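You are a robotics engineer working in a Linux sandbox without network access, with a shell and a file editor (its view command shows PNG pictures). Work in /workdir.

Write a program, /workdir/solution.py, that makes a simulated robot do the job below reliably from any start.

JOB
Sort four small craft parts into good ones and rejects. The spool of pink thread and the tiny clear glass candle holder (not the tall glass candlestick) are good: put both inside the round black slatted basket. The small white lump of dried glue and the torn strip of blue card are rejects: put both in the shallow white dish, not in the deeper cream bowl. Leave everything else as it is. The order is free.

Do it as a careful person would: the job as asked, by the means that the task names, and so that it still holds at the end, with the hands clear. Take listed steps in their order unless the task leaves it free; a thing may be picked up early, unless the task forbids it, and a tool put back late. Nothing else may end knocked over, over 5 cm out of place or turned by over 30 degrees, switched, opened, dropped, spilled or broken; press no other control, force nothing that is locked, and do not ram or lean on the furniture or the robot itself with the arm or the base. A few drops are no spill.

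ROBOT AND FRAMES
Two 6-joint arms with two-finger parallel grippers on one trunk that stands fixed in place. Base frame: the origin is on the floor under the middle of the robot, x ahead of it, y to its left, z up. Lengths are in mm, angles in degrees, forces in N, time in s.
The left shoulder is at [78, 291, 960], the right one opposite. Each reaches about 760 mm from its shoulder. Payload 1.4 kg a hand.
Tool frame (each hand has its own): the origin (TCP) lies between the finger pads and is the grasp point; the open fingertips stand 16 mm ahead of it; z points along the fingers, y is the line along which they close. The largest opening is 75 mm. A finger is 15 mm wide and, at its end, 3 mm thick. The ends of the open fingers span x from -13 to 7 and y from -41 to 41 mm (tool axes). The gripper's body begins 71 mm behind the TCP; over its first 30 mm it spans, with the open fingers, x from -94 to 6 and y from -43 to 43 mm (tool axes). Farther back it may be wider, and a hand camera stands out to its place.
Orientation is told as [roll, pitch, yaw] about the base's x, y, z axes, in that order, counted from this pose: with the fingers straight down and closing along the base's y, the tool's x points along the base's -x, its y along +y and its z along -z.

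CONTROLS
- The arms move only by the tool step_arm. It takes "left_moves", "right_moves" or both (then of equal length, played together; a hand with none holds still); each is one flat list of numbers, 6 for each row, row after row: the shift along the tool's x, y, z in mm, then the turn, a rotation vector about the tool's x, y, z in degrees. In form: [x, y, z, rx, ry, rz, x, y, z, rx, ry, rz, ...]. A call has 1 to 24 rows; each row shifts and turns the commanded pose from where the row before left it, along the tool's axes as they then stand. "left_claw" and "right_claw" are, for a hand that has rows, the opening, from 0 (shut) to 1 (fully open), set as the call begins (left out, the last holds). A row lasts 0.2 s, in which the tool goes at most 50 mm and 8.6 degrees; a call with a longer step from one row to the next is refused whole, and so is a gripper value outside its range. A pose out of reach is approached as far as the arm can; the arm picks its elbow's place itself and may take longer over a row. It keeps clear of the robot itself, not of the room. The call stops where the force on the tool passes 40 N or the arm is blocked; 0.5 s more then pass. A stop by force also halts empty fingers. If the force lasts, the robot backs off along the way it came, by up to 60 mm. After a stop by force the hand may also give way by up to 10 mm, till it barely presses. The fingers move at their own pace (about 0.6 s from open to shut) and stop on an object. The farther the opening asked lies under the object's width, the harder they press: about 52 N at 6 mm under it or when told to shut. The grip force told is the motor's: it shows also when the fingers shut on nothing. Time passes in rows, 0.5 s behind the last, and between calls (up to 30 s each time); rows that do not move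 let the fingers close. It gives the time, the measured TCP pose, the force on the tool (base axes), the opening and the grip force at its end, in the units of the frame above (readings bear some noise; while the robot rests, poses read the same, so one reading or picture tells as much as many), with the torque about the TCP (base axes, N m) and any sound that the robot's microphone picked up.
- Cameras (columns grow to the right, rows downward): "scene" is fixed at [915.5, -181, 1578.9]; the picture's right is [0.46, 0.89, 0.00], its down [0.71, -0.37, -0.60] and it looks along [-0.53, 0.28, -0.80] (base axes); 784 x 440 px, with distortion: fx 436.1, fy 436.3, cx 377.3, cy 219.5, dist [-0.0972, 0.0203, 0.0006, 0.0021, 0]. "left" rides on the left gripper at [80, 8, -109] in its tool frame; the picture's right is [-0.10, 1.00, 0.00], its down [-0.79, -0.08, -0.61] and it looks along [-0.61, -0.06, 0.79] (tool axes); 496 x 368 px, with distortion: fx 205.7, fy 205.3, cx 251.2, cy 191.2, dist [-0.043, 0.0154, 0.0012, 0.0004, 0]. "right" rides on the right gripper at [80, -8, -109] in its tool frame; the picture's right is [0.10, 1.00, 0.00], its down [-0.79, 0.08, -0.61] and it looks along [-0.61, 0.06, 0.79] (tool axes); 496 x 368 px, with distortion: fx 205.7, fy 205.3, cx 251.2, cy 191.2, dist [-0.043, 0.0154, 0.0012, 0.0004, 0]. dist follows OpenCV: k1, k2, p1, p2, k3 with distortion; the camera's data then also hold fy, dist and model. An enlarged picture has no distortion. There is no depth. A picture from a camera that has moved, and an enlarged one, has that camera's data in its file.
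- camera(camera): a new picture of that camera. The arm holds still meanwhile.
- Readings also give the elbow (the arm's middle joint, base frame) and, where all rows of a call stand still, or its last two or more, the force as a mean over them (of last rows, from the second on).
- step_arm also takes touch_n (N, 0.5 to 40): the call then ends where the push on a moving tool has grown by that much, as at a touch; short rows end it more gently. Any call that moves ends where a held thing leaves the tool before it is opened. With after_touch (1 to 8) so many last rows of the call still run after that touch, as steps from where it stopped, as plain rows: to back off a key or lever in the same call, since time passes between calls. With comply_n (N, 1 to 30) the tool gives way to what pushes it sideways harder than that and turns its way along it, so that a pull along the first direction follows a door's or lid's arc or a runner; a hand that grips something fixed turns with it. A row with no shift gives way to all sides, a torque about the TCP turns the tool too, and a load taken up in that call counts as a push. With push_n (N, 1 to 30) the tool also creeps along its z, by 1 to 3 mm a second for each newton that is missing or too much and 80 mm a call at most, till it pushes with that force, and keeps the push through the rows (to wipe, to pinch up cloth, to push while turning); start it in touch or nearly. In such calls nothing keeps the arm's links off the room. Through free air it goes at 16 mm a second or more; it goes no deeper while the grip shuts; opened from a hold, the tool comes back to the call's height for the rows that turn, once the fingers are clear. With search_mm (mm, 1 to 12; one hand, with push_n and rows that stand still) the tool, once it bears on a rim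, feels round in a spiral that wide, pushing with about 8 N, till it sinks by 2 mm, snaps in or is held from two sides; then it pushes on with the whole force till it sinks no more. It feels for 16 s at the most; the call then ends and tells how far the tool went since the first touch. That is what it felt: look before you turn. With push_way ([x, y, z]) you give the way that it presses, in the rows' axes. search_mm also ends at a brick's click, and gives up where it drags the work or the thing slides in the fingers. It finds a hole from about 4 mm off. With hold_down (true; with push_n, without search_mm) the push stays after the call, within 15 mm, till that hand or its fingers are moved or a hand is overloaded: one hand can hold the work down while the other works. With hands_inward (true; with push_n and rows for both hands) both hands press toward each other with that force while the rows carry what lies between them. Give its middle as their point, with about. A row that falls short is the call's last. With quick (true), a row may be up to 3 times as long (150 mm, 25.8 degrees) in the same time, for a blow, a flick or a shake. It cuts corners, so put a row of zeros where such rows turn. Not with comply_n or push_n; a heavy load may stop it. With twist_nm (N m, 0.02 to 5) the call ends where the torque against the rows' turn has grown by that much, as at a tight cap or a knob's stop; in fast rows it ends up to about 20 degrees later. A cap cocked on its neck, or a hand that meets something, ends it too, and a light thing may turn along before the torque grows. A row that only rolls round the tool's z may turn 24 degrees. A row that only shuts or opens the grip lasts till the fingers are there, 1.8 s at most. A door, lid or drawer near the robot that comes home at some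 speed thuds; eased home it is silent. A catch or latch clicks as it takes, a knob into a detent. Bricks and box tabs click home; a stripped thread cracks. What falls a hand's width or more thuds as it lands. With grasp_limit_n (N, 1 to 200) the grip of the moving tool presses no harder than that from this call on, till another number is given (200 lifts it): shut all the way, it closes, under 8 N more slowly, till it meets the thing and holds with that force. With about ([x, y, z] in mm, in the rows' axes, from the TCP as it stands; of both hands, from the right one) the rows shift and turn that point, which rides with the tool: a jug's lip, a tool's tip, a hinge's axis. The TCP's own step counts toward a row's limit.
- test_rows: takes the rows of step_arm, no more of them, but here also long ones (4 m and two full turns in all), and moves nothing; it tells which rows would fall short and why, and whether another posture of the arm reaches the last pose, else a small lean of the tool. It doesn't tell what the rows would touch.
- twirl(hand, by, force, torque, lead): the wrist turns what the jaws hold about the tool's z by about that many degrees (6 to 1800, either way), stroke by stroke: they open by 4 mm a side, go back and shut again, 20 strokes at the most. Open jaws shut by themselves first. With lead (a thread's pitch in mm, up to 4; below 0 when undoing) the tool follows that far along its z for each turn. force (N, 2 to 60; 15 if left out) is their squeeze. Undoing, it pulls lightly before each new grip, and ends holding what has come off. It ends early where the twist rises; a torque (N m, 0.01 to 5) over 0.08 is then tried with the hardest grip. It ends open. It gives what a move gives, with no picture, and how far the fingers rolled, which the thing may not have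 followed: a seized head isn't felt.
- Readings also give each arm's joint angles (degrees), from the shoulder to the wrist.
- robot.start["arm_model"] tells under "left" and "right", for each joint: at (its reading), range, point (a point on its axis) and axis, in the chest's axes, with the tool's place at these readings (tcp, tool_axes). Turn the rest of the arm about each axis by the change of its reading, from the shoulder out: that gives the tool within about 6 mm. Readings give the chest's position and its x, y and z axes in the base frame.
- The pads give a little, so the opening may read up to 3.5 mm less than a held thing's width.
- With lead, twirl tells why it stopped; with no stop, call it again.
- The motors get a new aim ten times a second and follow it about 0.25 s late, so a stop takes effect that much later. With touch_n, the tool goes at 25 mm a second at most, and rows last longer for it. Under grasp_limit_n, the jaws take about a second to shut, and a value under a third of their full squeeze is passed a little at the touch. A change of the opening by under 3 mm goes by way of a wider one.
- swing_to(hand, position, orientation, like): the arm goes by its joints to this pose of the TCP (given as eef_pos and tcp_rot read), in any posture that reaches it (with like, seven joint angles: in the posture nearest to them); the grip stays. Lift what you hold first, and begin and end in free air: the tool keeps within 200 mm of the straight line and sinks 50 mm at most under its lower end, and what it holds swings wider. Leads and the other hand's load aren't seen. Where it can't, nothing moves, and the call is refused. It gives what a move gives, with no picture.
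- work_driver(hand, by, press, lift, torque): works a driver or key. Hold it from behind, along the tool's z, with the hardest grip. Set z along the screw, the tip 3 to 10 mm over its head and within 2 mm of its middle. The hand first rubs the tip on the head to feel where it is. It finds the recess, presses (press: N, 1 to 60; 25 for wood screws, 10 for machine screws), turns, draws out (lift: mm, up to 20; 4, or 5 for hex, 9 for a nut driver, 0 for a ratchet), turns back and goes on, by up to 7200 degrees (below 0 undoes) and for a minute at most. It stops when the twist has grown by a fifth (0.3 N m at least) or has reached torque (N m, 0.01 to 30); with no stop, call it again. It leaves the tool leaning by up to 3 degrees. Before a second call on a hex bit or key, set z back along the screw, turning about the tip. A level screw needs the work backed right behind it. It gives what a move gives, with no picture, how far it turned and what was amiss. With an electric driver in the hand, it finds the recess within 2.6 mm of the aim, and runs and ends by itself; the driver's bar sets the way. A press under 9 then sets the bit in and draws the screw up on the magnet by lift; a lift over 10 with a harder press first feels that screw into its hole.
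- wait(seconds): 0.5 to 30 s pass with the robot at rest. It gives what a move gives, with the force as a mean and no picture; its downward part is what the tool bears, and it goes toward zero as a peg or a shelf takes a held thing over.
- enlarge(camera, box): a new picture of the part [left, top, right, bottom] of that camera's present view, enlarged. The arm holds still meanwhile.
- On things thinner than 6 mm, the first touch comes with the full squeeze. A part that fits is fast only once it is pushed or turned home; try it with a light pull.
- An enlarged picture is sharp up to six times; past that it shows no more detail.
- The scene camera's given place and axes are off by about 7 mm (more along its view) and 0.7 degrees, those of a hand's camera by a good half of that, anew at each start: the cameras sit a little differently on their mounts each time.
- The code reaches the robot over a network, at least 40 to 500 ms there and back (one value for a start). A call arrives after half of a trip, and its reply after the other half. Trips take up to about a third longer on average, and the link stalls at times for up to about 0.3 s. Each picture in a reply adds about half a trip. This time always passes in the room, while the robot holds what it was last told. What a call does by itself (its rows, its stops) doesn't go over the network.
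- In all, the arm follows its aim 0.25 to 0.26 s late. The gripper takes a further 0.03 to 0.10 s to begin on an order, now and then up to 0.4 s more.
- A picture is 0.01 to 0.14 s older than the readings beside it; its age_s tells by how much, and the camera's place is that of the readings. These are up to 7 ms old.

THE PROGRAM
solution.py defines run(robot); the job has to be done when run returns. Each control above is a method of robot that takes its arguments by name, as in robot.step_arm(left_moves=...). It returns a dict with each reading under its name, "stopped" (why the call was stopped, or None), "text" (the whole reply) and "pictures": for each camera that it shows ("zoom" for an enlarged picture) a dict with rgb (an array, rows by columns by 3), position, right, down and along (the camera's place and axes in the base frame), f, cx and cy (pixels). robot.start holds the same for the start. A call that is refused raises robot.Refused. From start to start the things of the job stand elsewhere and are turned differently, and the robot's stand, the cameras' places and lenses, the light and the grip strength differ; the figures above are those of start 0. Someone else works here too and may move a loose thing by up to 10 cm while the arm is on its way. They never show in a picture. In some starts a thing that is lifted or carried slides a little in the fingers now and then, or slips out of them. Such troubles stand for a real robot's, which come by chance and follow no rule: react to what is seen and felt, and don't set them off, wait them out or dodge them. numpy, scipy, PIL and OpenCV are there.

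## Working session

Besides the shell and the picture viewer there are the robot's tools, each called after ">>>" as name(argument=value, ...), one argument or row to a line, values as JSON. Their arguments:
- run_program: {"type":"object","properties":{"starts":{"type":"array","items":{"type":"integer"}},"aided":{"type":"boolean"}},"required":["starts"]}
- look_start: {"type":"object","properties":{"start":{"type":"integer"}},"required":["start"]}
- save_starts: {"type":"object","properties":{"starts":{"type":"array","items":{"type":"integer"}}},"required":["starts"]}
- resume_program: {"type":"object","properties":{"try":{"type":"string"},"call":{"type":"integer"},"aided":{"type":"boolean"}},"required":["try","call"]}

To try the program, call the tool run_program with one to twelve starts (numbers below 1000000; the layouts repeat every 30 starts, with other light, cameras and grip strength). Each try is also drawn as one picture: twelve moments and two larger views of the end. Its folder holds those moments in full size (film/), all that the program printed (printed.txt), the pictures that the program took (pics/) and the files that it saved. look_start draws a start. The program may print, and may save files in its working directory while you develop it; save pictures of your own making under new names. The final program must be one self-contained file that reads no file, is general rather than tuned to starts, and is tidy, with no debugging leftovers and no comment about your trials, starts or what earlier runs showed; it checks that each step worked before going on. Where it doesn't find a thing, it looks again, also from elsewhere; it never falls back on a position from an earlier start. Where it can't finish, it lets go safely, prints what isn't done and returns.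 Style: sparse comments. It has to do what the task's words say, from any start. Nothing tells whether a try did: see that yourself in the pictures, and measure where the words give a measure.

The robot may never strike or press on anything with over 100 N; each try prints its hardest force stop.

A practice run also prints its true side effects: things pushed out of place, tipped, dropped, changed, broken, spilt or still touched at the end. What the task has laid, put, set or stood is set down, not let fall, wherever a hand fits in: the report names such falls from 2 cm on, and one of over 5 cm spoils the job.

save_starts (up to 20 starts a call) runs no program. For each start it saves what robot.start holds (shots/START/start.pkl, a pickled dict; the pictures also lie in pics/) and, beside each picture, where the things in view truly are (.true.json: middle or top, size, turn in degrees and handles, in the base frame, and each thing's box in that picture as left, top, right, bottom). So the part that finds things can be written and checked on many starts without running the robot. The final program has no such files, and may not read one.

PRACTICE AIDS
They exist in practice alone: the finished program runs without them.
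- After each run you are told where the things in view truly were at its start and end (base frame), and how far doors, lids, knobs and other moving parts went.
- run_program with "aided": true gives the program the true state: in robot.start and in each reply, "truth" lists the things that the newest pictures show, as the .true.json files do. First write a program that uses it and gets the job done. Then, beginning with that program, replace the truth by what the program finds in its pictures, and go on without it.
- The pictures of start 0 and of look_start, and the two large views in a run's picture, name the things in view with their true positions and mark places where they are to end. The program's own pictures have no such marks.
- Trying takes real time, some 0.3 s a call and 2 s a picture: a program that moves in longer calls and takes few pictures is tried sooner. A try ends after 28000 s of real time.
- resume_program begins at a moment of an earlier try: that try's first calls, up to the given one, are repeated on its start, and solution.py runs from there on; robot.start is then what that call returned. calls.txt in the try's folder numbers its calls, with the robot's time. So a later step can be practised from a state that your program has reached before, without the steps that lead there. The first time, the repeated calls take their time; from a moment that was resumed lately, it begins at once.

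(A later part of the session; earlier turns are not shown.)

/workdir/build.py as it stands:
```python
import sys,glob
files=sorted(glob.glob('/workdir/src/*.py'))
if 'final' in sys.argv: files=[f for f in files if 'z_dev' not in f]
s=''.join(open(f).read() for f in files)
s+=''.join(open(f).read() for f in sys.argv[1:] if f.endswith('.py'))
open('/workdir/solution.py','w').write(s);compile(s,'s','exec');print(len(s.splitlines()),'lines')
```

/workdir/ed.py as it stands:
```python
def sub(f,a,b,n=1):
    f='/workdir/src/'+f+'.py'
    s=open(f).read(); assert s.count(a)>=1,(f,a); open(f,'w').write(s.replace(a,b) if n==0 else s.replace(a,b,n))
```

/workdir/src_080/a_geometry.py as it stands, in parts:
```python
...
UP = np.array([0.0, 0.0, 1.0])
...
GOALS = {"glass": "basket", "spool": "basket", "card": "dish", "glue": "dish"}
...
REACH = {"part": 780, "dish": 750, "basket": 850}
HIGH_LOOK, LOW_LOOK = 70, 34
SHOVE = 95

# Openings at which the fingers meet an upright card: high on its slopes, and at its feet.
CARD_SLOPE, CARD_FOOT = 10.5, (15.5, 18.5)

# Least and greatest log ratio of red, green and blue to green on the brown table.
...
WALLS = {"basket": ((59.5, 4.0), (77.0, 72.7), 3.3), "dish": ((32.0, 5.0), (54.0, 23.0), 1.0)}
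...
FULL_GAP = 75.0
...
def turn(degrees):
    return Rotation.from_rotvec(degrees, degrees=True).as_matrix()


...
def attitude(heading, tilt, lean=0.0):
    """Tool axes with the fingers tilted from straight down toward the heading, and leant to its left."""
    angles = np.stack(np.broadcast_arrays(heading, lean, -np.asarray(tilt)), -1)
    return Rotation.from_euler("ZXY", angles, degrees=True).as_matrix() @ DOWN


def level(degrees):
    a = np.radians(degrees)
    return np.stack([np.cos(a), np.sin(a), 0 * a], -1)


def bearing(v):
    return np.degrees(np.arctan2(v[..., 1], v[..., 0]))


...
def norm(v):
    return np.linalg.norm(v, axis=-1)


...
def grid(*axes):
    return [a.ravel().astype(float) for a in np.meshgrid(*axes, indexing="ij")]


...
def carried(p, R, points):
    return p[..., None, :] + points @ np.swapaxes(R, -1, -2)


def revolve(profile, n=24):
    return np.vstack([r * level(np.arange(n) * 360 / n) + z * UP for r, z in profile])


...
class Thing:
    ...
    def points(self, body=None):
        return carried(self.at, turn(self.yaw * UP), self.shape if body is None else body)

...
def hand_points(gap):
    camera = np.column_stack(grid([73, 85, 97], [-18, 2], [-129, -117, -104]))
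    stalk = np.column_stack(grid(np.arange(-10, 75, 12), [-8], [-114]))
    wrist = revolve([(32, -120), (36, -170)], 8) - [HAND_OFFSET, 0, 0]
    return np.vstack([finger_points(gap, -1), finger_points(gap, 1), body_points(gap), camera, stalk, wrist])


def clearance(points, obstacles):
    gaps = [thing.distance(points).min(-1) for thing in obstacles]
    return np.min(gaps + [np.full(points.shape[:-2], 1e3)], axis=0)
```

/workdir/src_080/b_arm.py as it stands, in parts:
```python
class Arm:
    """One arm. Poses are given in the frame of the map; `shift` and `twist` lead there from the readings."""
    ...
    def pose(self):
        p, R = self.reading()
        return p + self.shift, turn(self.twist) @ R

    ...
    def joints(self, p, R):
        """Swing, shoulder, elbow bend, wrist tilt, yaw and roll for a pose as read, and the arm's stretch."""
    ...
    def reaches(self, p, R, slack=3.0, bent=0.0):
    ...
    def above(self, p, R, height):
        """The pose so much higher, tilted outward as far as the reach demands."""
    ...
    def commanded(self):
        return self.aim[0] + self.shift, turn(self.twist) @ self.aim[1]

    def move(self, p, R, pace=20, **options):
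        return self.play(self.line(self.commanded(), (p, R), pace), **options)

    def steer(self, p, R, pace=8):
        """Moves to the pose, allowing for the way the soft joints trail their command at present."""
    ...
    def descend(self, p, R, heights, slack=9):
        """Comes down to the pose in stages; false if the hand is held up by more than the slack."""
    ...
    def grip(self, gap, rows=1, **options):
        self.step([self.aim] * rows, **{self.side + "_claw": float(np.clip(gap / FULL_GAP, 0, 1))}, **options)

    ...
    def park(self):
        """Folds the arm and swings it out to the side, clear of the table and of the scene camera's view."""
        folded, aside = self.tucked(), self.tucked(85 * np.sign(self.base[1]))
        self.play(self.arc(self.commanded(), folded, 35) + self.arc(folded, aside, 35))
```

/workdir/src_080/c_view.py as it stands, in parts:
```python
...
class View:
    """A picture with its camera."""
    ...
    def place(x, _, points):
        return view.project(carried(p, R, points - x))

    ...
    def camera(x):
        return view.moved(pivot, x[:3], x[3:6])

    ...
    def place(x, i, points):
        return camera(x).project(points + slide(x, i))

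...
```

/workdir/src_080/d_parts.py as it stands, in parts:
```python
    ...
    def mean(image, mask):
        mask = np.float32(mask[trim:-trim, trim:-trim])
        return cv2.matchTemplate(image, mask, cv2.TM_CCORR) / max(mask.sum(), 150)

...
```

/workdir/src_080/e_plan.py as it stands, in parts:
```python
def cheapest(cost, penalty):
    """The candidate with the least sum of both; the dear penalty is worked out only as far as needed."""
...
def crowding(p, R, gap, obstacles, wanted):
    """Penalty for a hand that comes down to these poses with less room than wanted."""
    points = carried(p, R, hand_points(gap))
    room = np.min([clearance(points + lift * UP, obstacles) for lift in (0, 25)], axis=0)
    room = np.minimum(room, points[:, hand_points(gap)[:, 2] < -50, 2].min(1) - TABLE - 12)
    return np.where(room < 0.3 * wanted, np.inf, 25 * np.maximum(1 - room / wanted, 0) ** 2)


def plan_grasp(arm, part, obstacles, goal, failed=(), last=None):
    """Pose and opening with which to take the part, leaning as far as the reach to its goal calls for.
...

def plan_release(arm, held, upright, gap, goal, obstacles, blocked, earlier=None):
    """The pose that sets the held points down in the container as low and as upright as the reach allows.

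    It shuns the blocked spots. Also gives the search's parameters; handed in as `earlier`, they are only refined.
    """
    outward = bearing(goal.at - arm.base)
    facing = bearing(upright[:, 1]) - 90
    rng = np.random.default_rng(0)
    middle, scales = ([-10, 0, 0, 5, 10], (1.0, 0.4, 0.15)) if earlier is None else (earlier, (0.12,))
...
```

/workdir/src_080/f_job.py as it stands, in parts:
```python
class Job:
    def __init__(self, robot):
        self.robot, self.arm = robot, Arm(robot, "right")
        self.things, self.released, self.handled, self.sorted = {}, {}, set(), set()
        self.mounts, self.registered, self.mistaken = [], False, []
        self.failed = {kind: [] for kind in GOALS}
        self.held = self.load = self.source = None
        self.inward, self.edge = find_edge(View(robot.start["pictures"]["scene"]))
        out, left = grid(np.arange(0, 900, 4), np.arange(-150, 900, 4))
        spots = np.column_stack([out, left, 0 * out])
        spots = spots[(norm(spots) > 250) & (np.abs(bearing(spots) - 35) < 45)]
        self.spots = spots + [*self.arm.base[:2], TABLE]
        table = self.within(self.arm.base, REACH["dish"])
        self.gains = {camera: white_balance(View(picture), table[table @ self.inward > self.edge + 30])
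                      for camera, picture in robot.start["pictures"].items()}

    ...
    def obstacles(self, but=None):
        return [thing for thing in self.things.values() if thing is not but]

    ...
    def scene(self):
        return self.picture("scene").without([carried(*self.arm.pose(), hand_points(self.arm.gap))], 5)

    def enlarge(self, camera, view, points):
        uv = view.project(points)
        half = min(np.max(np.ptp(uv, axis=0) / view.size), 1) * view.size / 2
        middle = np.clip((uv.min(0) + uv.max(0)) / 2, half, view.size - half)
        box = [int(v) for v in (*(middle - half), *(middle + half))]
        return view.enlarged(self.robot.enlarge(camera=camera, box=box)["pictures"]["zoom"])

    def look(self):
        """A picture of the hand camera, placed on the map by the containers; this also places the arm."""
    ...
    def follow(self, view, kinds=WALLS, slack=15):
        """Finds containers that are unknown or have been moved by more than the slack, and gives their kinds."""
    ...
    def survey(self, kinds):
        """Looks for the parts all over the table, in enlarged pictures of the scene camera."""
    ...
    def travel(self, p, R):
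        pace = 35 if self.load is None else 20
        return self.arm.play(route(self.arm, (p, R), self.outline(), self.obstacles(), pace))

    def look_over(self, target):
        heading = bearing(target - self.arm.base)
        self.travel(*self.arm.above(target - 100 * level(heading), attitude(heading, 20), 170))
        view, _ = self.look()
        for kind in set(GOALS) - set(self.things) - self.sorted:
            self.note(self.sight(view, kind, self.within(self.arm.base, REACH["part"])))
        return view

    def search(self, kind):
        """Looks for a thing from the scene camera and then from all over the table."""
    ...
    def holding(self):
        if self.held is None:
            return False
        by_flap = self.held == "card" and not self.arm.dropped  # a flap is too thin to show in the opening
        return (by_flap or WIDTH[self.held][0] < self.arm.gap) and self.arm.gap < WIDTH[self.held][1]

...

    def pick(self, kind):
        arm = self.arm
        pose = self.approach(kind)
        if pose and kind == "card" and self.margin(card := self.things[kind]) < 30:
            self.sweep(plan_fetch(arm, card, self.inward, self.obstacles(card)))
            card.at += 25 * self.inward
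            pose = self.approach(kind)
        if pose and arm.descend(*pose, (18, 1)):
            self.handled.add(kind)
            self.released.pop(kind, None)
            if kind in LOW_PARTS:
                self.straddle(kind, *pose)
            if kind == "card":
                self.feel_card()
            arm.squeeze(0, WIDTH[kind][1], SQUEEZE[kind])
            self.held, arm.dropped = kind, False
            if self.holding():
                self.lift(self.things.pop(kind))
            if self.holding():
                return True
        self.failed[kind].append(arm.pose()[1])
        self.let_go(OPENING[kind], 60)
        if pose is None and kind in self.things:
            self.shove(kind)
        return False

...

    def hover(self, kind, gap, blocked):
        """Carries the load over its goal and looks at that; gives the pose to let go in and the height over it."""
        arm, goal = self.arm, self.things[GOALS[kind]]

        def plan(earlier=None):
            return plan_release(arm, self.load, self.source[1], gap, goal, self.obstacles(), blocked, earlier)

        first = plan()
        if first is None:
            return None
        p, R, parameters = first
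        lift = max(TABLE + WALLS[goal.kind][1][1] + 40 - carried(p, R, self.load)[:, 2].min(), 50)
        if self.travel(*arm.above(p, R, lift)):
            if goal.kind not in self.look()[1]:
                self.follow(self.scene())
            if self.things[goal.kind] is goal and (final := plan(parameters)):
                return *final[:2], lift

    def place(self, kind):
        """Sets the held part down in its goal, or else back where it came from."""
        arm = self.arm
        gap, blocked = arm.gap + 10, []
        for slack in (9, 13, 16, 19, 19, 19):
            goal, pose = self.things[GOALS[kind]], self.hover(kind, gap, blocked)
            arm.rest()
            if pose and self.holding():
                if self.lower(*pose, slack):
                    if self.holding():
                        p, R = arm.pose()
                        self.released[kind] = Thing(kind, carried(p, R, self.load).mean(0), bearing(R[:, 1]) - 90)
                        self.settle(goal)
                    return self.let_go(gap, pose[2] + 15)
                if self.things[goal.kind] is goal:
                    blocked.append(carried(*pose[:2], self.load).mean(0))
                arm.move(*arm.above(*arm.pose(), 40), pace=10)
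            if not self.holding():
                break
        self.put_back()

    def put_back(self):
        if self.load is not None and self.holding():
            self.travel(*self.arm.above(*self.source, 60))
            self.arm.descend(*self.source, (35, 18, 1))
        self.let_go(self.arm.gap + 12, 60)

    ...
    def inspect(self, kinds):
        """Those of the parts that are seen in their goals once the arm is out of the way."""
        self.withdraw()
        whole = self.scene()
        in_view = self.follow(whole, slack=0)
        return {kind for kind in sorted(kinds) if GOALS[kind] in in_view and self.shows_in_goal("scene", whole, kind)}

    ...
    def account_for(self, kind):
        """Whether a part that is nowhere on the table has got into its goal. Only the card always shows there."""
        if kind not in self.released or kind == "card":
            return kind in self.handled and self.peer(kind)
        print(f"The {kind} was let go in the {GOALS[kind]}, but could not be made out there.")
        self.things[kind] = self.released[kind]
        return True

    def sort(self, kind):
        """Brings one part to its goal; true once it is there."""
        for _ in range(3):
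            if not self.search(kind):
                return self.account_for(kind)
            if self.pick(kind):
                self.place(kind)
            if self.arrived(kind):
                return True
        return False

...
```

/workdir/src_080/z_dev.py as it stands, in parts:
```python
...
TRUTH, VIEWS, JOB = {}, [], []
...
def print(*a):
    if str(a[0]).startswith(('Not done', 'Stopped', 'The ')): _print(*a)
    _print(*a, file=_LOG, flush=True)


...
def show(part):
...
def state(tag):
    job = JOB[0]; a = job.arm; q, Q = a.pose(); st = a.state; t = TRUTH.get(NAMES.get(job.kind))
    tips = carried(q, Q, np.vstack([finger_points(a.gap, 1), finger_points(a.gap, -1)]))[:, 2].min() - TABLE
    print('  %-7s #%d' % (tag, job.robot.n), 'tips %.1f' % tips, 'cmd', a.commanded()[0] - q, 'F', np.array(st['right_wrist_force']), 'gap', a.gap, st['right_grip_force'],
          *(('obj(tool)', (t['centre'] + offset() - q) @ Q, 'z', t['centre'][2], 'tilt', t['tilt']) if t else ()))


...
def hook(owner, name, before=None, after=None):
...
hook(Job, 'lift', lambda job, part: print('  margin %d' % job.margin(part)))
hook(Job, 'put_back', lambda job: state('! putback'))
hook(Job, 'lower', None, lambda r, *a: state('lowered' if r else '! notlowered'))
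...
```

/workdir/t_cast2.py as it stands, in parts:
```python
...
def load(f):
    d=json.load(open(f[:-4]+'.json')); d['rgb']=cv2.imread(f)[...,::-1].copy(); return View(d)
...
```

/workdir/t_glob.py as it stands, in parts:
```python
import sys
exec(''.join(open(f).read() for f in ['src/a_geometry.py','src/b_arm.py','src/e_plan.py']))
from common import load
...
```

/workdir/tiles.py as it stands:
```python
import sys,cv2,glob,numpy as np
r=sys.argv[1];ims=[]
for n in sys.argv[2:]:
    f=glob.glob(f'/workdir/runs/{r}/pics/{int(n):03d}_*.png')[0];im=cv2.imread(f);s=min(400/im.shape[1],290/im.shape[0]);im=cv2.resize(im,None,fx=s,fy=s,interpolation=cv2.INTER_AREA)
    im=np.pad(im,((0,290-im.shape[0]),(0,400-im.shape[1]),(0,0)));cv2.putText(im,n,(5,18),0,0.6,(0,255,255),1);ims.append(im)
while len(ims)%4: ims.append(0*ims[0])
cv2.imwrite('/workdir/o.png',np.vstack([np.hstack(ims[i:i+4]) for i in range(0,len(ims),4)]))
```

```bash
cd /workdir && cat > e1.py <<'EOF'
from ed import sub
sub('a_geometry', '''HIGH_LOOK, LOW_LOOK = 70, 34
SHOVE = 95
''', '''HIGH_LOOK, LOW_LOOK = 70, 34
SHOVE = 95

# A basket farther off than the first is drawn closer, by DRAW at most; beyond the second nothing can be set down in it.
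BASKET_RANGE, DRAW = (778, 797), 38
''')
sub('e_plan', '''def plan_release(''', '''def plan_pinch(arm, basket, obstacles):
    """The pose in which the fingertips, one over the other, lie around the near rim of the basket."""
    rim, top = WALLS["basket"][1]
    outward = bearing(basket.at - arm.base)
    tilt, roll = grid(np.arange(45, 76), [90, -90])
    R = attitude(outward, tilt) @ turn(roll[:, None] * UP)
    p = basket.at - (rim - 3) * level(outward) + (top - 3) * UP - 5 * R[..., 2]
    cost = np.where(arm.reaches(p, R, slack=2), tilt, np.inf)
    best = cheapest(cost, lambda i: crowding(p[i], R[i], FULL_GAP, obstacles, 11))
    return None if best is None else (p[best], R[best])


def plan_release(''')
sub('f_job', '''    def pick(self, kind):''', '''    def draw(self, distance):
        """Pinches the near rim of the basket lightly and draws it toward the robot."""
        arm, basket = self.arm, self.things["basket"]
        if not (pose := plan_pinch(arm, basket, self.obstacles(basket))):
            return
        self.travel(pose[0] - 50 * pose[1][:, 2], pose[1])
        if "basket" in self.look()[1] and (pose := plan_pinch(arm, basket, self.obstacles(basket))):
            p, R = pose
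            arm.grip(36, 3)
            if all(arm.steer(p - back * R[:, 2], R) for back in (25, 8, 0)):
                arm.grip(0, 10, grasp_limit_n=3)
                p, R = arm.commanded()
                arm.move(p - distance * level(bearing(p - arm.base)), R, pace=3)
                arm.grip(36, 4)
            p, R = arm.commanded()
            arm.move(p - 45 * R[:, 2], R, pace=8)
            arm.grip(FULL_GAP, 3)

    def basket_in_reach(self):
        """Whether a part can be set down in the basket, which is first drawn a little closer if need be."""
        def distance():
            return norm((self.things["basket"].at - self.arm.shift - self.arm.base)[:2])

        while distance() > BASKET_RANGE[0] and self.drawn < DRAW / 2 and self.draws < 3:
            before = self.things["basket"].at.copy()
            self.draw(DRAW - self.drawn)
            self.inspect([])
            self.draws, self.drawn = self.draws + 1, self.drawn + norm(self.things["basket"].at - before)
        return distance() < BASKET_RANGE[1]

    def pick(self, kind):''')
sub('f_job', '''        self.held = self.load = self.source = None
''', '''        self.held = self.load = self.source = None
        self.draws = self.drawn = 0
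''')
sub('f_job', '''                return self.account_for(kind)
            if self.pick(kind):''', '''                return self.account_for(kind)
            if GOALS[kind] == "basket" and not self.basket_in_reach():
                return False
            if self.pick(kind):''')
sub('z_dev', '''hook(Job, 'put_back',''', '''hook(Job, 'draw', lambda job, d: (setattr(job, 'kind', 'basket'), print('! draw', d, show(job.things['basket']))), lambda r, job, d: state('! drawn'))
hook(G, 'plan_pinch', None, lambda r, arm, *a: print('  pinch plan', r and (r[0], arm.joints(*r[:2])[0][3:])))
hook(Arm, 'step', None, lambda r, a, *x, **k: JOB and JOB[0].kind == 'basket' and state('   step'))
hook(Job, 'put_back',''')
EOF
python3 e1.py; cat > r_far.py <<'EOF'


_run2 = run
def run(robot):
    robot.start.setdefault('arm_model', {'right': {'point': [[60.0, -300.0, -40.9]]}, 'left': {'point': [[60.0, 300.0, -40.9]]}})
    robot.start['pictures'] = {'scene': robot.camera(camera='scene')['pictures']['scene']}
    def seed(r, job, robot):
        job.gains['right'] = np.ones(3)
    hook(Job, '__init__', None, seed)
    _run2(robot)
_step = Arm.step
def step(a, *x, **k):
    r = _step(a, *x, **k)
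    if JOB and JOB[0].kind == 'basket' and a.pose()[0][2] < 870 and a.gap < 40:
        job = JOB[0]; w = View(job.robot.camera(camera='scene')['pictures']['scene'])
        job.enlarge('scene', w, job.things['basket'].points(revolve([(110, 0), (110, 90)])))
    return r
Arm.step = step
def work(self):
    self.survey(GOALS)
    Arm(self.robot, "left").park()
    middle = np.mean([self.things[kind].at for kind in WALLS], axis=0)
    self.look_over(middle - 60 * level(bearing(middle - self.arm.base)))
    print('REACH', self.basket_in_reach(), self.draws, self.drawn)
    self.kind = None
Job.work = work
EOF
python3 build.py r_far.py; awk 'length>120' src/[a-f]*.py
```

```text
1667 lines
```

>>> resume_program(
  try="080_start5081",
  call=44,
  aided=true,
)

```text
start 5081: the program ran to its end; ended at 180 s after 46 calls; force stops 0; side effects: cable basket was pushed out of place; picture: runs/081_start5081/film.png
truly, at the start (base frame, mm): thread spool middle [622.0, 39.0, 771.0], turned 33.0 degrees; round slatted basket middle [765.0, -33.0, 788.0], turned -45.0 degrees; small glass candle holder middle [624.0, -75.0, 764.0], turned -144.0 degrees; dried glue wad middle [435.0, 13.0, 756.0], turned 150.0 degrees; trinket dish middle [509.0, 113.0, 762.0], turned 11.0 degrees; torn card scrap middle [574.0, -141.0, 759.0], turned 24.0 degrees; ring light middle [620.0, 286.0, 955.0], turned -45.0 degrees
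truly, at the end (base frame, mm): thread spool middle [622.0, 39.0, 771.0], turned 33.0 degrees; round slatted basket middle [838.0, -15.0, 788.0], turned -60.0 degrees; small glass candle holder middle [625.0, -77.0, 764.0], turned -144.0 degrees; dried glue wad middle [435.0, 13.0, 756.0], turned 150.0 degrees; trinket dish middle [509.0, 113.0, 762.0], turned 11.0 degrees; torn card scrap middle [574.0, -141.0, 759.0], turned 24.0 degrees; glue dish middle [246.0, 719.0, 763.0], turned -26.0 degrees; glued vase middle [361.0, 613.0, 802.0], turned -45.0 degrees; flat glue brush middle [93.0, 810.0, 756.0], turned -53.0 degrees; silver glitter jar lid middle [239.0, 834.0, 866.0], turned -45.0 degrees; shallow plastic tub middle [379.0, 633.0, 777.0], turned -28.0 degrees; silver glitter jar middle [239.0, 834.0, 811.0], turned -45.0 degrees; glue bottle lid middle [166.0, 894.0, 861.0], turned 105.0 degrees
truly, parts that move: ring light key slides from 0 (shut) to 2 (open) mm: -0 at the start, -0 to -0 on the way, -0 at the end
Not done: the glass is not in the basket.
Not done: the spool is not in the basket.
Not done: the card is not in the dish.
Not done: the glue is not in the dish.
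```

```bash
cd /workdir && cut -c1-230 runs/081_start5081/dev.txt | sed -n 8,80p; ls runs/081_start5081/pics | grep png | tr '\n' ' '
```

```text
  sight glue 0.99 at [444.   8.] yaw 258 err [0.4 0.6] eyaw -2
  sight glass 0.90 at [633. -83.] yaw 0 err [-0.  -0.1]
  sight card 0.94 at [ 582. -149.] yaw 24 err [-0.5 -2.4] eyaw 0
  sight card 0.95 at [ 582. -149.] yaw 24 err [-0.  -1.9] eyaw 0
  sight spool 0.69 at [631.  32.] yaw 0 err [ 0.6 -1. ]
  sight glue 1.05 at [443.   7.] yaw 258 err [-0.   0.1] eyaw -2
  sight glass 0.92 at [633. -83.] yaw 0 err [-0.7  0.5]
  sight spool 0.90 at [631.  33.] yaw 0 err [ 0.3 -0.4]
  sight card 0.95 at [ 582. -149.] yaw 24 err [-0.1 -1.9] eyaw 0
  sight card 0.96 at [ 582. -149.] yaw 24 err [-0.  -1.9] eyaw 0
  sight glue 1.01 at [443.   7.] yaw 258 err [-0.   0.1] eyaw -2
  sight glass 0.90 at [634. -83.] yaw 0 err [0.4 0.4]
  sight glass 0.53 at [ 646. -275.] yaw 0 err [  12.6 -192. ]
  sight card 0.95 at [ 582. -149.] yaw 24 err [-0.5 -2.4] eyaw 0
  sight card 0.96 at [ 582. -149.] yaw 24 err [-0.  -1.9] eyaw 0
OVER [615.7  15.8 750. ]
  look #11 ['basket', 'dish'] twist [ 2.3 -2.3 -1.7] shift [-9.2  1.2  3.4] mounts 0
! draw 38 basket 1.45 at [819. -15.] yaw 0 err [0.8 1. ]
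  pinch plan (array([745.8, -42.4, 822. ]), array([ 61.9,   3.8, -88. ]))
     step #12 tips 70.8 cmd [ -3.1   2.5 -10.8] F [1.1 0.  2. ] gap 75.0 0.0 obj(tool) [  4.1 -13.3 141.1] z 788.0 tilt 0
     step #13 tips 61.9 cmd [-3.   2.5 -9.8] F [0.3 0.5 1.4] gap 75.0 0.0 obj(tool) [  4.   -4.9 137.1] z 788.0 tilt 0
  look #14 ['basket'] twist [ 2.  -2.9 -1.6] shift [-10.3   0.7   9.6] mounts 1
  pinch plan (array([745.9, -42.3, 822. ]), array([ 62.9,   3.8, -88. ]))
     step #15 tips 83.5 cmd [-3.4  2.9 -7.8] F [-3.5 -0.9  2.3] gap 35.8 0.0 obj(tool) [  4.8  -9.7 139.8] z 788.0 tilt 0
     step #18 tips 55.3 cmd [-3.2  5.4 -5.8] F [-14.2  -4.3   3.3] gap 35.8 0.1 obj(tool) [  1.7   7.6 109.2] z 788.0 tilt 0
     step #21 tips 51.6 cmd [-5.4  7.2 -7.6] F [-0.2 -1.6  1.9] gap 35.8 0.1 obj(tool) [ 1.7  2.4 91.8] z 788.0 tilt 0
  NUDGE round slatted basket [2. 1. 0.] yaw 0.0 tilt 0 call 24
     step #24 tips 45.2 cmd [-5.1  8.5 -6.8] F [-2.8 -1.5  2.1] gap 35.8 0.0 obj(tool) [ 0.2  6.9 85.5] z 788.0 tilt 0
  MOVED round slatted basket [812.0, -9.0, 788.0] [820.0, -22.0, 790.0] call 27
     step #27 tips 52.2 cmd [-5.4  6.5 -4.6] F [-1.7 -0.1  0. ] gap 15.4 4.4 obj(tool) [-0.4  9.1 82.9] z 790.0 tilt 2
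  NUDGE round slatted basket [0. 0. 0.] yaw 0.0 tilt 2 call 28
  NUDGE round slatted basket [0. 0. 0.] yaw 0.0 tilt 2 call 29
  shut    #29 tips 52.2 cmd [-5.4  6.5 -4.6] F [-1.7 -0.1  0. ] gap 15.4 4.4 obj(tool) [-0.4  9.1 82.9] z 790.0 tilt 2
  MOVED round slatted basket [820.0, -22.0, 790.0] [822.0, -20.0, 814.0] call 30
  STOP call 30 stopped in row 4 (right hand): the held thing left the tool; the commanded pose is now the measured one
     step #30 tips 61.3 cmd [0. 0. 0.] F [-12.5  -4.2   0.6] gap 11.8 6.8 obj(tool) [ 0.8 22.8 78.9] z 814.0 tilt 16
  MOVED round slatted basket [822.0, -20.0, 814.0] [824.0, -18.0, 830.0] call 31
  MOVED round slatted basket [824.0, -18.0, 830.0] [838.0, -15.0, 788.0] call 32
     step #33 tips 56.2 cmd [-2.3  0.1 -5.9] F [-0.3 -0.1  0.1] gap 36.1 0.0 obj(tool) [-14.    0.8 110.4] z 788.0 tilt 0
     step #36 tips 71.8 cmd [-3.  -1.3 -2.8] F [10.7  3.8 -3.2] gap 36.1 0.1 obj(tool) [-14.6   2.9 153. ] z 788.0 tilt 0
     step #39 tips 52.5 cmd [-2.1 -2.5 -1.3] F [-0.2 -0.4  0.1] gap 75.0 0.1 obj(tool) [-16.    5.  152.8] z 788.0 tilt 0
  ! drawn #39 tips 52.5 cmd [-2.1 -2.5 -1.3] F [-0.2 -0.4  0.1] gap 75.0 0.1 obj(tool) [-16.    5.  152.8] z 788.0 tilt 0
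     step #40 tips 222.3 cmd [-4.  -3.7 -0.2] F [3.2 0.8 1.6] gap 75.0 0.0 obj(tool) [-562.9   79.   296.9] z 788.0 tilt 0
     step #41 tips 227.3 cmd [-2.6 -3.7  0.8] F [ 1.2 -1.3  0.7] gap 75.0 0.1 obj(tool) [-603.3   49.9  281.3] z 788.0 tilt 0
     step #42 tips 222.4 cmd [ 0.  -2.   4.7] F [1.9 0.1 2.3] gap 75.0 0.1 obj(tool) [298.2 822.  202.1] z 788.0 tilt 0
     step #43 tips 221.7 cmd [-0.5 -1.9  5.4] F [ 2.  -1.1  2.1] gap 75.0 0.2 obj(tool) [421.7 799.6 185.9] z 788.0 tilt 0
REACH False 1 27.957552359994942
Not done: the glass is not in the basket.
Not done: the spool is not in the basket.
Not done: the card is not in the dish.
Not done: the glue is not in the dish.
end cpu 17
060_scene.png 061_scene.png 062_zoom.png 063_zoom.png 064_zoom.png 066_zoom.png 067_zoom.png 069_zoom.png 075_right.png 079_right.png 081_scene.png 082_zoom.png 084_scene.png 085_zoom.png 087_scene.png 088_zoom.png 090_scene.png 091_zoom.png 093_scene.png 094_zoom.png 096_scene.png 097_zoom.png 099_scene.png 100_zoom.png 102_scene.png 103_zoom.png 110_scene.png 
```

```bash
cd /workdir && python3 tiles.py 081_start5081 79 82 85 88 91 94 97 100
```

```text
(no output)
```

View /workdir/o.png

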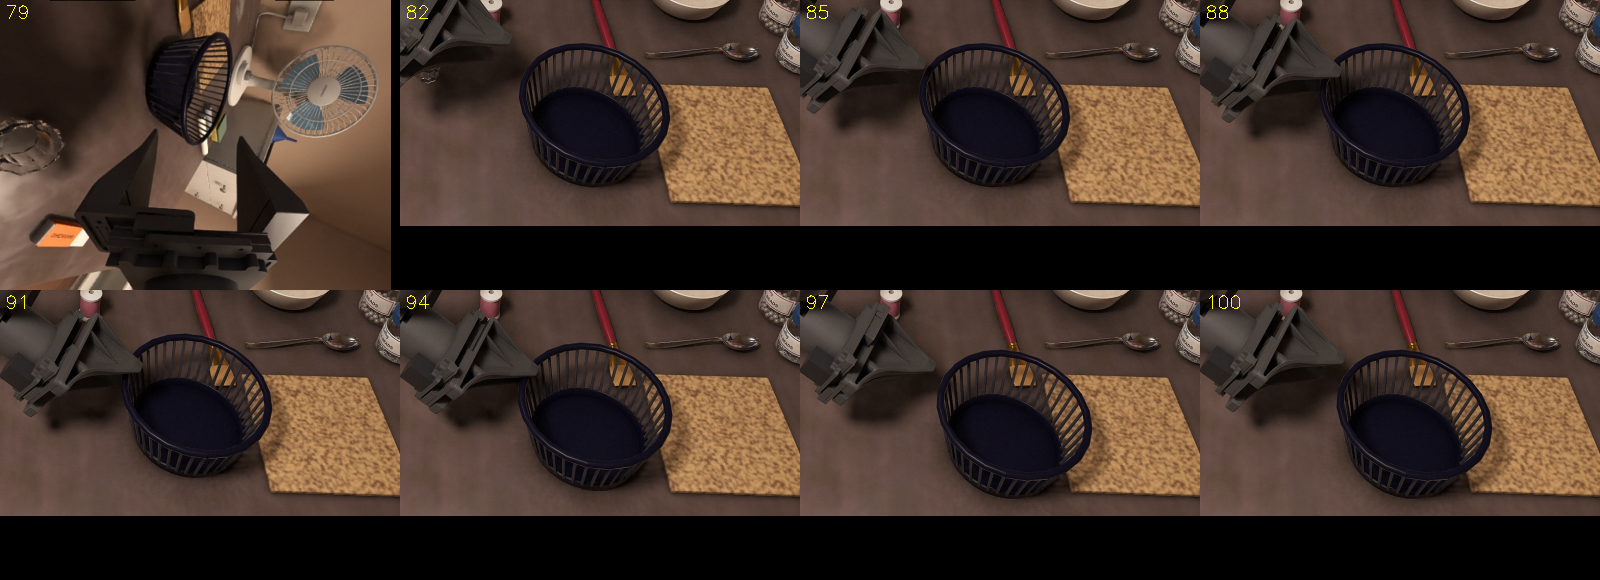

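```bash
cd /workdir && cp src_080/[a-f]*.py src/ && cp src_080/z_dev.py src/ && cat > e1.py <<'EOF'
from ed import sub
sub('a_geometry', '''HIGH_LOOK, LOW_LOOK = 70, 34
SHOVE = 95
''', '''HIGH_LOOK, LOW_LOOK = 70, 34
SHOVE = 95

# Distance of the basket beyond which the load can't be lowered well into it, and how far it may be drawn closer.
BASKET_RANGE, DRAW = 783, 40
''')
sub('e_plan', '''def plan_release(''', '''def plan_hook(arm, held, upright, basket, obstacles):
    """The pose in which the lower edge of the held points hangs behind the near rim of the basket."""
    rim, top = WALLS["basket"][1]
    outward = bearing(basket.at - arm.base)
    tilt, swing, side, inside = grid(np.arange(10, 37, 2), *[np.arange(-20, 21, 10)] * 2, [13, 16, 19])
    R = turn((outward + swing - bearing(upright[:, 1]) + 90)[:, None] * UP) @ upright
    R = turn(tilt[:, None] * level(outward - 90)) @ R
    points = held @ np.swapaxes(R, -1, -2)
    heel = points[np.arange(len(R)), points[..., 2].argmin(1)]
    p = basket.at - (rim - inside)[:, None] * level(outward + side) + (top - 15) * UP - heel
    cost = tilt - 1.5 * inside + 0.1 * np.abs(swing) + 0.4 * np.abs(side)
    cost[~arm.reaches(p, R, slack=2)] = np.inf
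    best = cheapest(cost, lambda i: sum(crowding(p[i] - back * level(outward), R[i], arm.gap, others, 9)
                                        for back, others in ((0, obstacles + [basket]), (DRAW, obstacles))))
    return None if best is None else (p[best], R[best])


def plan_release(''')
sub('f_job', '''    def hover(self, kind, gap, blocked):''', '''    def draw_basket(self):
        """Hooks the load behind the rim of a basket that stands too far off, and draws it a little closer."""
        arm, basket = self.arm, self.things["basket"]
        offset = (basket.at - arm.shift - arm.base) * [1, 1, 0]
        if norm(offset) < BASKET_RANGE or self.drawn > DRAW / 2:
            return

        def plan():
            return plan_hook(arm, self.load, self.source[1], basket, self.obstacles(basket))

        if (pose := plan()) and self.travel(*arm.above(*pose, 50)) and "basket" in self.look()[1] and (pose := plan()):
            if arm.descend(*pose, (25, 8, 0)):
                p, R = arm.commanded()
                stroke = min(DRAW - self.drawn, norm(offset) - BASKET_RANGE + 22)
                for back in (stroke, stroke - 8):
                    arm.move(p - back * offset / norm(offset), R, pace=3)
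            arm.move(*arm.above(*arm.pose(), 50), pace=8)
            self.follow(self.scene(), ["basket"], 5)
            self.drawn += norm(self.things["basket"].at - basket.at)

    def hover(self, kind, gap, blocked):''')
sub('f_job', '''        self.held = self.load = self.source = None
''', '''        self.held = self.load = self.source = None
        self.returned, self.drawn = [], 0
''')
sub('f_job', '''        for slack in (9, 13, 16, 19, 19, 19):
            goal, pose''', '''        for slack in (9, 13, 16, 19, 19, 19):
            if GOALS[kind] == "basket":
                self.draw_basket()
            goal, pose''')
sub('f_job', '''        if self.load is not None and self.holding():
            self.travel(*self.arm.above(*self.source, 60))''', '''        if self.load is not None and self.holding():
            self.returned.append(self.held)
            self.travel(*self.arm.above(*self.source, 60))''')
sub('f_job', '''        for _ in range(3):
            if not self.search(kind):''', '''        for _ in range(3):
            if self.returned.count(kind) > 2:
                break
            if not self.search(kind):''')
sub('z_dev', '''hook(Job, 'put_back',''', '''hook(G, 'plan_hook', lambda *a: setattr(JOB[0], 'hooking', True), lambda r, arm, *a: print('! hook plan', r and (r[0], arm.joints(*r[:2])[0][3:])))
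hook(Job, 'draw_basket', None, lambda r, job: (getattr(job, 'hooking', 0) and state('! drawn %d' % job.drawn), setattr(job, 'hooking', False)))
hook(Job, 'put_back',''')
EOF
python3 e1.py; cat > r_far.py <<'EOF'


_run2 = run
def run(robot):
    robot.start.setdefault('arm_model', {'right': {'point': [[60.0, -300.0, -40.9]]}, 'left': {'point': [[60.0, 300.0, -40.9]]}})
    robot.start['pictures'] = {'scene': robot.camera(camera='scene')['pictures']['scene']}
    def seed(r, job, robot):
        job.gains['right'] = np.ones(3)
    hook(Job, '__init__', None, seed)
    _run2(robot)
_step = Arm.step
def step(a, *x, **k):
    r = _step(a, *x, **k)
    if JOB and getattr(JOB[0], 'hooking', 0):
        state('   step')
        if a.pose()[0][2] < 860:
            job = JOB[0]; w = View(job.robot.camera(camera='scene')['pictures']['scene'])
            job.enlarge('scene', w, job.things['basket'].points(revolve([(110, 0), (110, 90)])))
    return r
Arm.step = step
def work(self):
    self.survey(GOALS)
    Arm(self.robot, "left").park()
    middle = np.mean([self.things[kind].at for kind in WALLS], axis=0)
    self.look_over(middle - 60 * level(bearing(middle - self.arm.base)))
    if self.pick('glass'): self.place('glass')
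Job.work = work
EOF
python3 build.py r_far.py; awk 'length>120' src/[a-f]*.py; cat > t_hook2.py <<'EOF'
from lib import *
st=pickle.load(open('shots/600/start.pkl','rb'))
class R_: start=st
arm=Arm(R_,'right'); arm.state=dict(st); 
for kind in ('glass','spool'):
  arm.state['right_finger_gap']=30
  for r in range(785,850,8):
    basket=Thing('basket',arm.base+r*level(20))
    part=Thing(kind,arm.base+560*level(28));pl=plan_grasp(arm,part,[basket],basket)
    p,R,g=pl;held=(part.points()-p)@R
    h=plan_hook(arm,held,R,basket,[])
    print(kind,r,h and ((h[0]-basket.at).round(),arm.joints(*h)[0][3:].round(),clearance(carried(*h,hand_points(30)),[basket]).round()))
EOF
cat lib.py | head -20; python3 t_hook2.py
```

```text
1665 lines
import glob,pickle,sys,time
exec(''.join(open(f).read() for f in sorted(glob.glob('/workdir/src/*.py')) if 'z_dev' not in f))
np.set_printoptions(precision=1, suppress=True, linewidth=220, legacy='1.25')
NAMES = dict(spool='thread spool', glass='small glass candle holder', glue='dried glue wad', card='torn card scrap', dish='trinket dish', basket='round slatted basket')
def views(r):
    V=pickle.load(open(f'/workdir/runs/{r}/views.pkl','rb'))
    for v in V:
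        w=View.__new__(View); w.__dict__.update(v['view']); w.clear=np.float32(w.clear); v['view']=w
    return V
import os
def allruns(*pre): return [r for r in sorted(os.listdir('/workdir/runs')) if os.path.exists(f'/workdir/runs/{r}/views.pkl') and r[:3] not in('010','014','015') and (not pre or r[:3] in pre)]
glass 785 (array([-57., -20.,  92.]), array([63., -0., -0.]), 13.0)
glass 793 (array([-58., -21.,  92.]), array([65., -0., -0.]), 12.0)
glass 801 (array([-60., -21.,  91.]), array([69., -0., -0.]), 11.0)
glass 809 (array([-61., -22.,  91.]), array([71., -0., -0.]), 10.0)
glass 817 (array([-63., -22.,  91.]), array([75., -0., -0.]), 9.0)
glass 825 (array([-64., -23.,  90.]), array([77., -0., -0.]), 8.0)
glass 833 (array([-70., -27.,  90.]), array([79.,  9.,  7.]), 4.0)
glass 841 None
glass 849 None
spool 785 (array([-57., -20., 102.]), array([63., -0., -0.]), 22.0)
spool 793 (array([-59., -21., 102.]), array([65., -0., -0.]), 21.0)
spool 801 (array([-61., -22., 101.]), array([69., -0., -0.]), 20.0)
spool 809 (array([-63., -22., 101.]), array([71., -0., -0.]), 19.0)
spool 817 (array([-64., -23., 101.]), array([73., -0., -0.]), 18.0)
spool 825 (array([-67., -24., 100.]), array([77., -0., -0.]), 17.0)
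spool 833 (array([-68., -24.,  99.]), array([79., -0., -0.]), 16.0)
spool 841 (array([-75., -29.,  99.]), array([81.,  9.,  7.]), 12.0)
spool 849 None
```

>>> resume_program(
  try="080_start5081",
  call=44,
  aided=true,
)

```text
start 5081: the program ran to its end; ended at 208 s after 64 calls; force stops 0; side effects: small glass candle holder was let fall 3 cm into its place; picture: runs/082_start5081/film.png
truly, at the start (base frame, mm): thread spool middle [622.0, 39.0, 771.0], turned 33.0 degrees; round slatted basket middle [765.0, -33.0, 788.0], turned -45.0 degrees; small glass candle holder middle [624.0, -75.0, 764.0], turned -144.0 degrees; dried glue wad middle [435.0, 13.0, 756.0], turned 150.0 degrees; trinket dish middle [509.0, 113.0, 762.0], turned 11.0 degrees; torn card scrap middle [574.0, -141.0, 759.0], turned 24.0 degrees; ring light middle [620.0, 286.0, 955.0], turned -45.0 degrees
truly, at the end (base frame, mm): thread spool middle [622.0, 39.0, 771.0], turned 33.0 degrees; round slatted basket middle [778.0, -21.0, 788.0], turned -48.0 degrees; small glass candle holder middle [758.0, -11.0, 768.0], turned -162.0 degrees; dried glue wad middle [435.0, 13.0, 756.0], turned 150.0 degrees; trinket dish middle [509.0, 113.0, 762.0], turned 11.0 degrees; torn card scrap middle [574.0, -141.0, 759.0], turned 24.0 degrees; glue dish middle [246.0, 719.0, 763.0], turned -26.0 degrees; glued vase middle [361.0, 613.0, 802.0], turned -45.0 degrees; flat glue brush middle [93.0, 810.0, 756.0], turned -53.0 degrees; silver glitter jar lid middle [239.0, 834.0, 866.0], turned -45.0 degrees; shallow plastic tub middle [379.0, 633.0, 777.0], turned -28.0 degrees; silver glitter jar middle [239.0, 834.0, 811.0], turned -45.0 degrees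; glue bottle lid middle [166.0, 894.0, 861.0], turned 105.0 degrees; plastic offcut middle [164.0, 851.0, 751.0], turned -38.0 degrees
truly, parts that move: ring light key slides from 0 (shut) to 2 (open) mm: -0 at the start, -0 to -0 on the way, -0 at the end
Not done: the glass is not in the basket.
Not done: the spool is not in the basket.
Not done: the card is not in the dish.
Not done: the glue is not in the dish.
```

```bash
cd /workdir && cut -c1-230 runs/082_start5081/dev.txt | sed -n '/^PICK/,$p'; L=$(ls runs/082_start5081/pics | grep zoom.png | sort -n | tail -8 | cut -c1-3 | sed 's/^0//' | tr '\n' ' '); python3 tiles.py 082_start5081 $L
```

```text
PICK glass 125.0 glass 0.91 at [633. -83.] yaw 0 err [-0.7  0.3]
  plan tilt 45 yaw 0 roll 0 gap 56 r 612 skew 20
  look #13 ['basket'] twist [ 2.7 -2.9 -1.2] shift [-7.2  2.4  6.2] mounts 1
  spot glass 0.96 at [631. -84.] yaw 0 err [-2.4 -0.5] (close 0.96)
  plan tilt 45 yaw 0 roll 0 gap 56 r 610 skew 20
  look #17 ['basket'] twist [ 3.1 -2.5 -1.9] shift [-6.3  1.5  6.8] mounts 1
  spot glass 1.00 at [629. -81.] yaw 0 err [-4.1  2.2] (close 1.00)
  plan tilt 45 yaw 0 roll 0 gap 56 r 609 skew 21
  shut    #22 tips 13.9 cmd [-4.2  5.7 -4.8] F [-5.2 -1.6  1.2] gap 31.1 14.9 obj(tool) [ 4.7 -2.7 18.3] z 764.0 tilt 0
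  margin 116
  picked  #24 tips 54.2 cmd [-1.4  3.2  9.6] F [ 5.1  2.2 -1.6] gap 29.7 15.1 obj(tool) [10.9  1.6 27.9] z 793.0 tilt 3
! hook plan (array([756.7, -39.7, 837.5]), array([74.7, -0.2,  0.3]))
     step #25 tips 131.8 cmd [-0.5  3.4 -4.7] F [-1.6  0.4  0.9] gap 29.7 15.2 obj(tool) [ 9.8  2.  21.5] z 878.0 tilt 32
  look #26 ['basket'] twist [ 2.7 -2.3 -1.5] shift [-12.4   1.7   9.8] mounts 1
! hook plan (array([754.9, -40.8, 837.5]), array([74.7, -0.2,  0.3]))
     step #27 tips 98.2 cmd [ 0.1  4.1 -0.9] F [-5.5 -1.6  1.2] gap 29.7 14.7 obj(tool) [12.1 -0.7 26.9] z 841.0 tilt 33
    steer #29 miss [-0.6 -0.8 -3.9] z 113 cmd [ 0.1  4.1 -0.9] F [-5.5 -1.6  1.2] room 25.6
     step #30 tips 89.1 cmd [-1.7  4.4 -5. ] F [ 0.4 -0.8  0.6] gap 29.7 15.2 obj(tool) [12.1 -1.8 26.1] z 832.0 tilt 32
    steer #32 miss [ 1.9 -0.3  4.1] z 96 cmd [-1.7  4.4 -5. ] F [ 0.4 -0.8  0.6] room 17.3
     step #33 tips 58.6 cmd [ 1.1  5.8 12.4] F [ 0.1  0.6 -0.6] gap 29.7 14.9 obj(tool) [-11.4  -3.2  27.2] z 823.0 tilt 31
  NUDGE round slatted basket [0. 1. 0.] yaw 0.0 tilt 0 call 35
    steer #35 miss [ -2.8  -1.4 -17.4] z 88 cmd [ 1.1  5.8 12.4] F [ 0.1  0.6 -0.6] room -4.5
  NUDGE round slatted basket [-1. -1.  0.] yaw -1.0 tilt 0 call 36
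     step #36 tips 72.2 cmd [ 0.6  6.1 16.7] F [-3.2 -1.5 -1.4] gap 29.7 15.2 obj(tool) [12.1 -3.3 24.9] z 815.0 tilt 30
    steer #38 miss [ 0.5 -0.3 -4.4] z 88 cmd [ 0.6  6.1 16.7] F [-3.2 -1.5 -1.4] room 1.1
  MOVED round slatted basket [809.0, -10.0, 788.0] [781.0, -23.0, 788.0] call 39
     step #39 tips 71.7 cmd [ 0.   5.5 17.1] F [ 7.9  4.2 -2.5] gap 29.7 14.7 obj(tool) [11.8 -3.5 28.2] z 814.0 tilt 32
     step #42 tips 89.9 cmd [-1.8  5.2 -0.7] F [-5.8 -2.3  1.2] gap 29.7 14.6 obj(tool) [11.4 -2.6 27.6] z 833.0 tilt 33
     step #45 tips 115.6 cmd [ 2.1  3.4 23.9] F [-1.9 -0.2 -3.8] gap 29.7 15.0 obj(tool) [12.7 -0.9 28.2] z 857.0 tilt 31
! follow #46 scene ['basket 1.33 at [789. -29.] yaw 0 err [0.1 0.6]', 'dish 1.18 at [517. 106.] yaw 0 err [-0.1 -0.6]']
  ! drawn 33 #46 tips 115.6 cmd [ 2.1  3.4 23.9] F [-1.9 -0.2 -3.8] gap 29.7 15.0 obj(tool) [12.6 -0.4 28.5] z 857.0 tilt 31
  fall 51 [-42.2  14.7  -2.5  22.1  26.9]
  look #48 ['basket'] twist [ 2.6 -2.4 -1.9] shift [-10.5  -0.9   9.9] mounts 1
  fall 50 [-40.6  16.3  -5.6  22.8  29.9]
    steer #50 miss [-1.7 -0.5 -2.9] z 129 cmd [-3.3  5.6 -5.4] F [-12.2  -5.4   1.7] room 45.1
    steer #51 miss [-2.5 -0.2 -3.8] z 109 cmd [-0.9  5.8 -1.6] F [-4.5 -3.2  1.1] room 25.2
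    steer #52 miss [ 0.6  0.2 -1.9] z 109 cmd [-1.5  5.6  0.3] F [-13.8  -6.    1.6] room 28.1
    steer #54 miss [1.6 1.1 2.7] z 95 cmd [-3.1  4.5 -2.4] F [ 6.7  3.3 -0.9] room 19.4
    steer #55 miss [-0.4 -0.5  1. ] z 83 cmd [-2.7  5.  -3.5] F [-0.8 -1.   1.6] room 6.2
  lowered #56 tips 71.2 cmd [-2.7  5.  -3.5] F [-0.8 -1.   1.6] gap 29.7 15.7 obj(tool) [11.9  0.6 27.9] z 813.0 tilt 26
  settled #57 tips 63.2 cmd [ -4.9   3.9 -13.3] F [-5.2 -2.5  3.3] gap 29.7 15.7 obj(tool) [12.3  0.5 27.4] z 805.0 tilt 27
  NUDGE round slatted basket [-2.  2.  0.] yaw -2.0 tilt 0 call 58
  MOVED small glass candle holder [748.0, -17.0, 805.0] [759.0, -11.0, 768.0] call 58
  NUDGE round slatted basket [-1.  0.  0.] yaw 1.0 tilt 0 call 59
Not done: the glass is not in the basket.
Not done: the spool is not in the basket.
Not done: the card is not in the dish.
Not done: the glue is not in the dish.
end cpu 20
```

View /workdir/o.png

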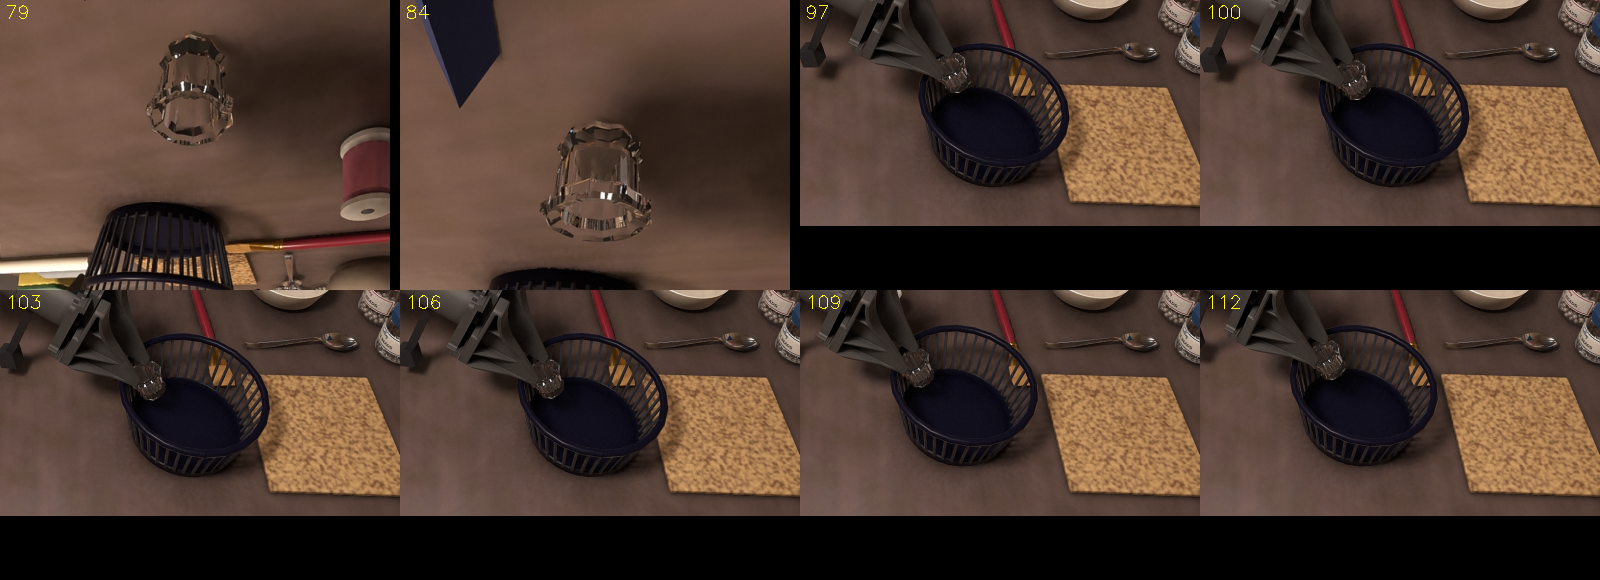

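```bash
cd /workdir && python3 - <<'EOF'
import glob,json,numpy as np
rs={}
for d in sorted(glob.glob('shots/*/pics/000_scene.true.json'))[:400]:
    t=json.load(open(d)); t=t if isinstance(t,list) else t.get('things',t)
    for x in t:
        if isinstance(x,dict) and x.get('name')=='round slatted basket': rs[int(d.split('/')[1])%30]=int(np.hypot(x['centre'][0]-60,x['centre'][1]+300))
print(sorted(rs.items(),key=lambda a:-a[1])[:9])
EOF
cat > x_draw.py <<'EOF'


BASKET_RANGE = 735
def work(self):
    self.survey(GOALS)
    Arm(self.robot, "left").park()
    middle = np.mean([self.things[kind].at for kind in WALLS], axis=0)
    self.look_over(middle - 60 * level(bearing(middle - self.arm.base)))
    order = ['glass', 'spool'][::1 if int(self.robot.start['right_eef_pos'][0] * 10) % 2 else -1]
    self.sorted |= {'card', 'glue'}
    for kind in order[:1]:
        if self.sort(kind): self.sorted.add(kind)
    self.sorted |= set(order[1:])
Job.work = work
_step = Arm.step
def step(a, *x, **k):
    r = _step(a, *x, **k)
    if JOB and getattr(JOB[0], 'hooking', 0): state('   step')
    return r
Arm.step = step
EOF
python3 build.py x_draw.py
```

```text
[(29, 765), (24, 754), (11, 753), (22, 753), (28, 753), (19, 734), (21, 714), (8, 712), (23, 708)]
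1658 lines
```

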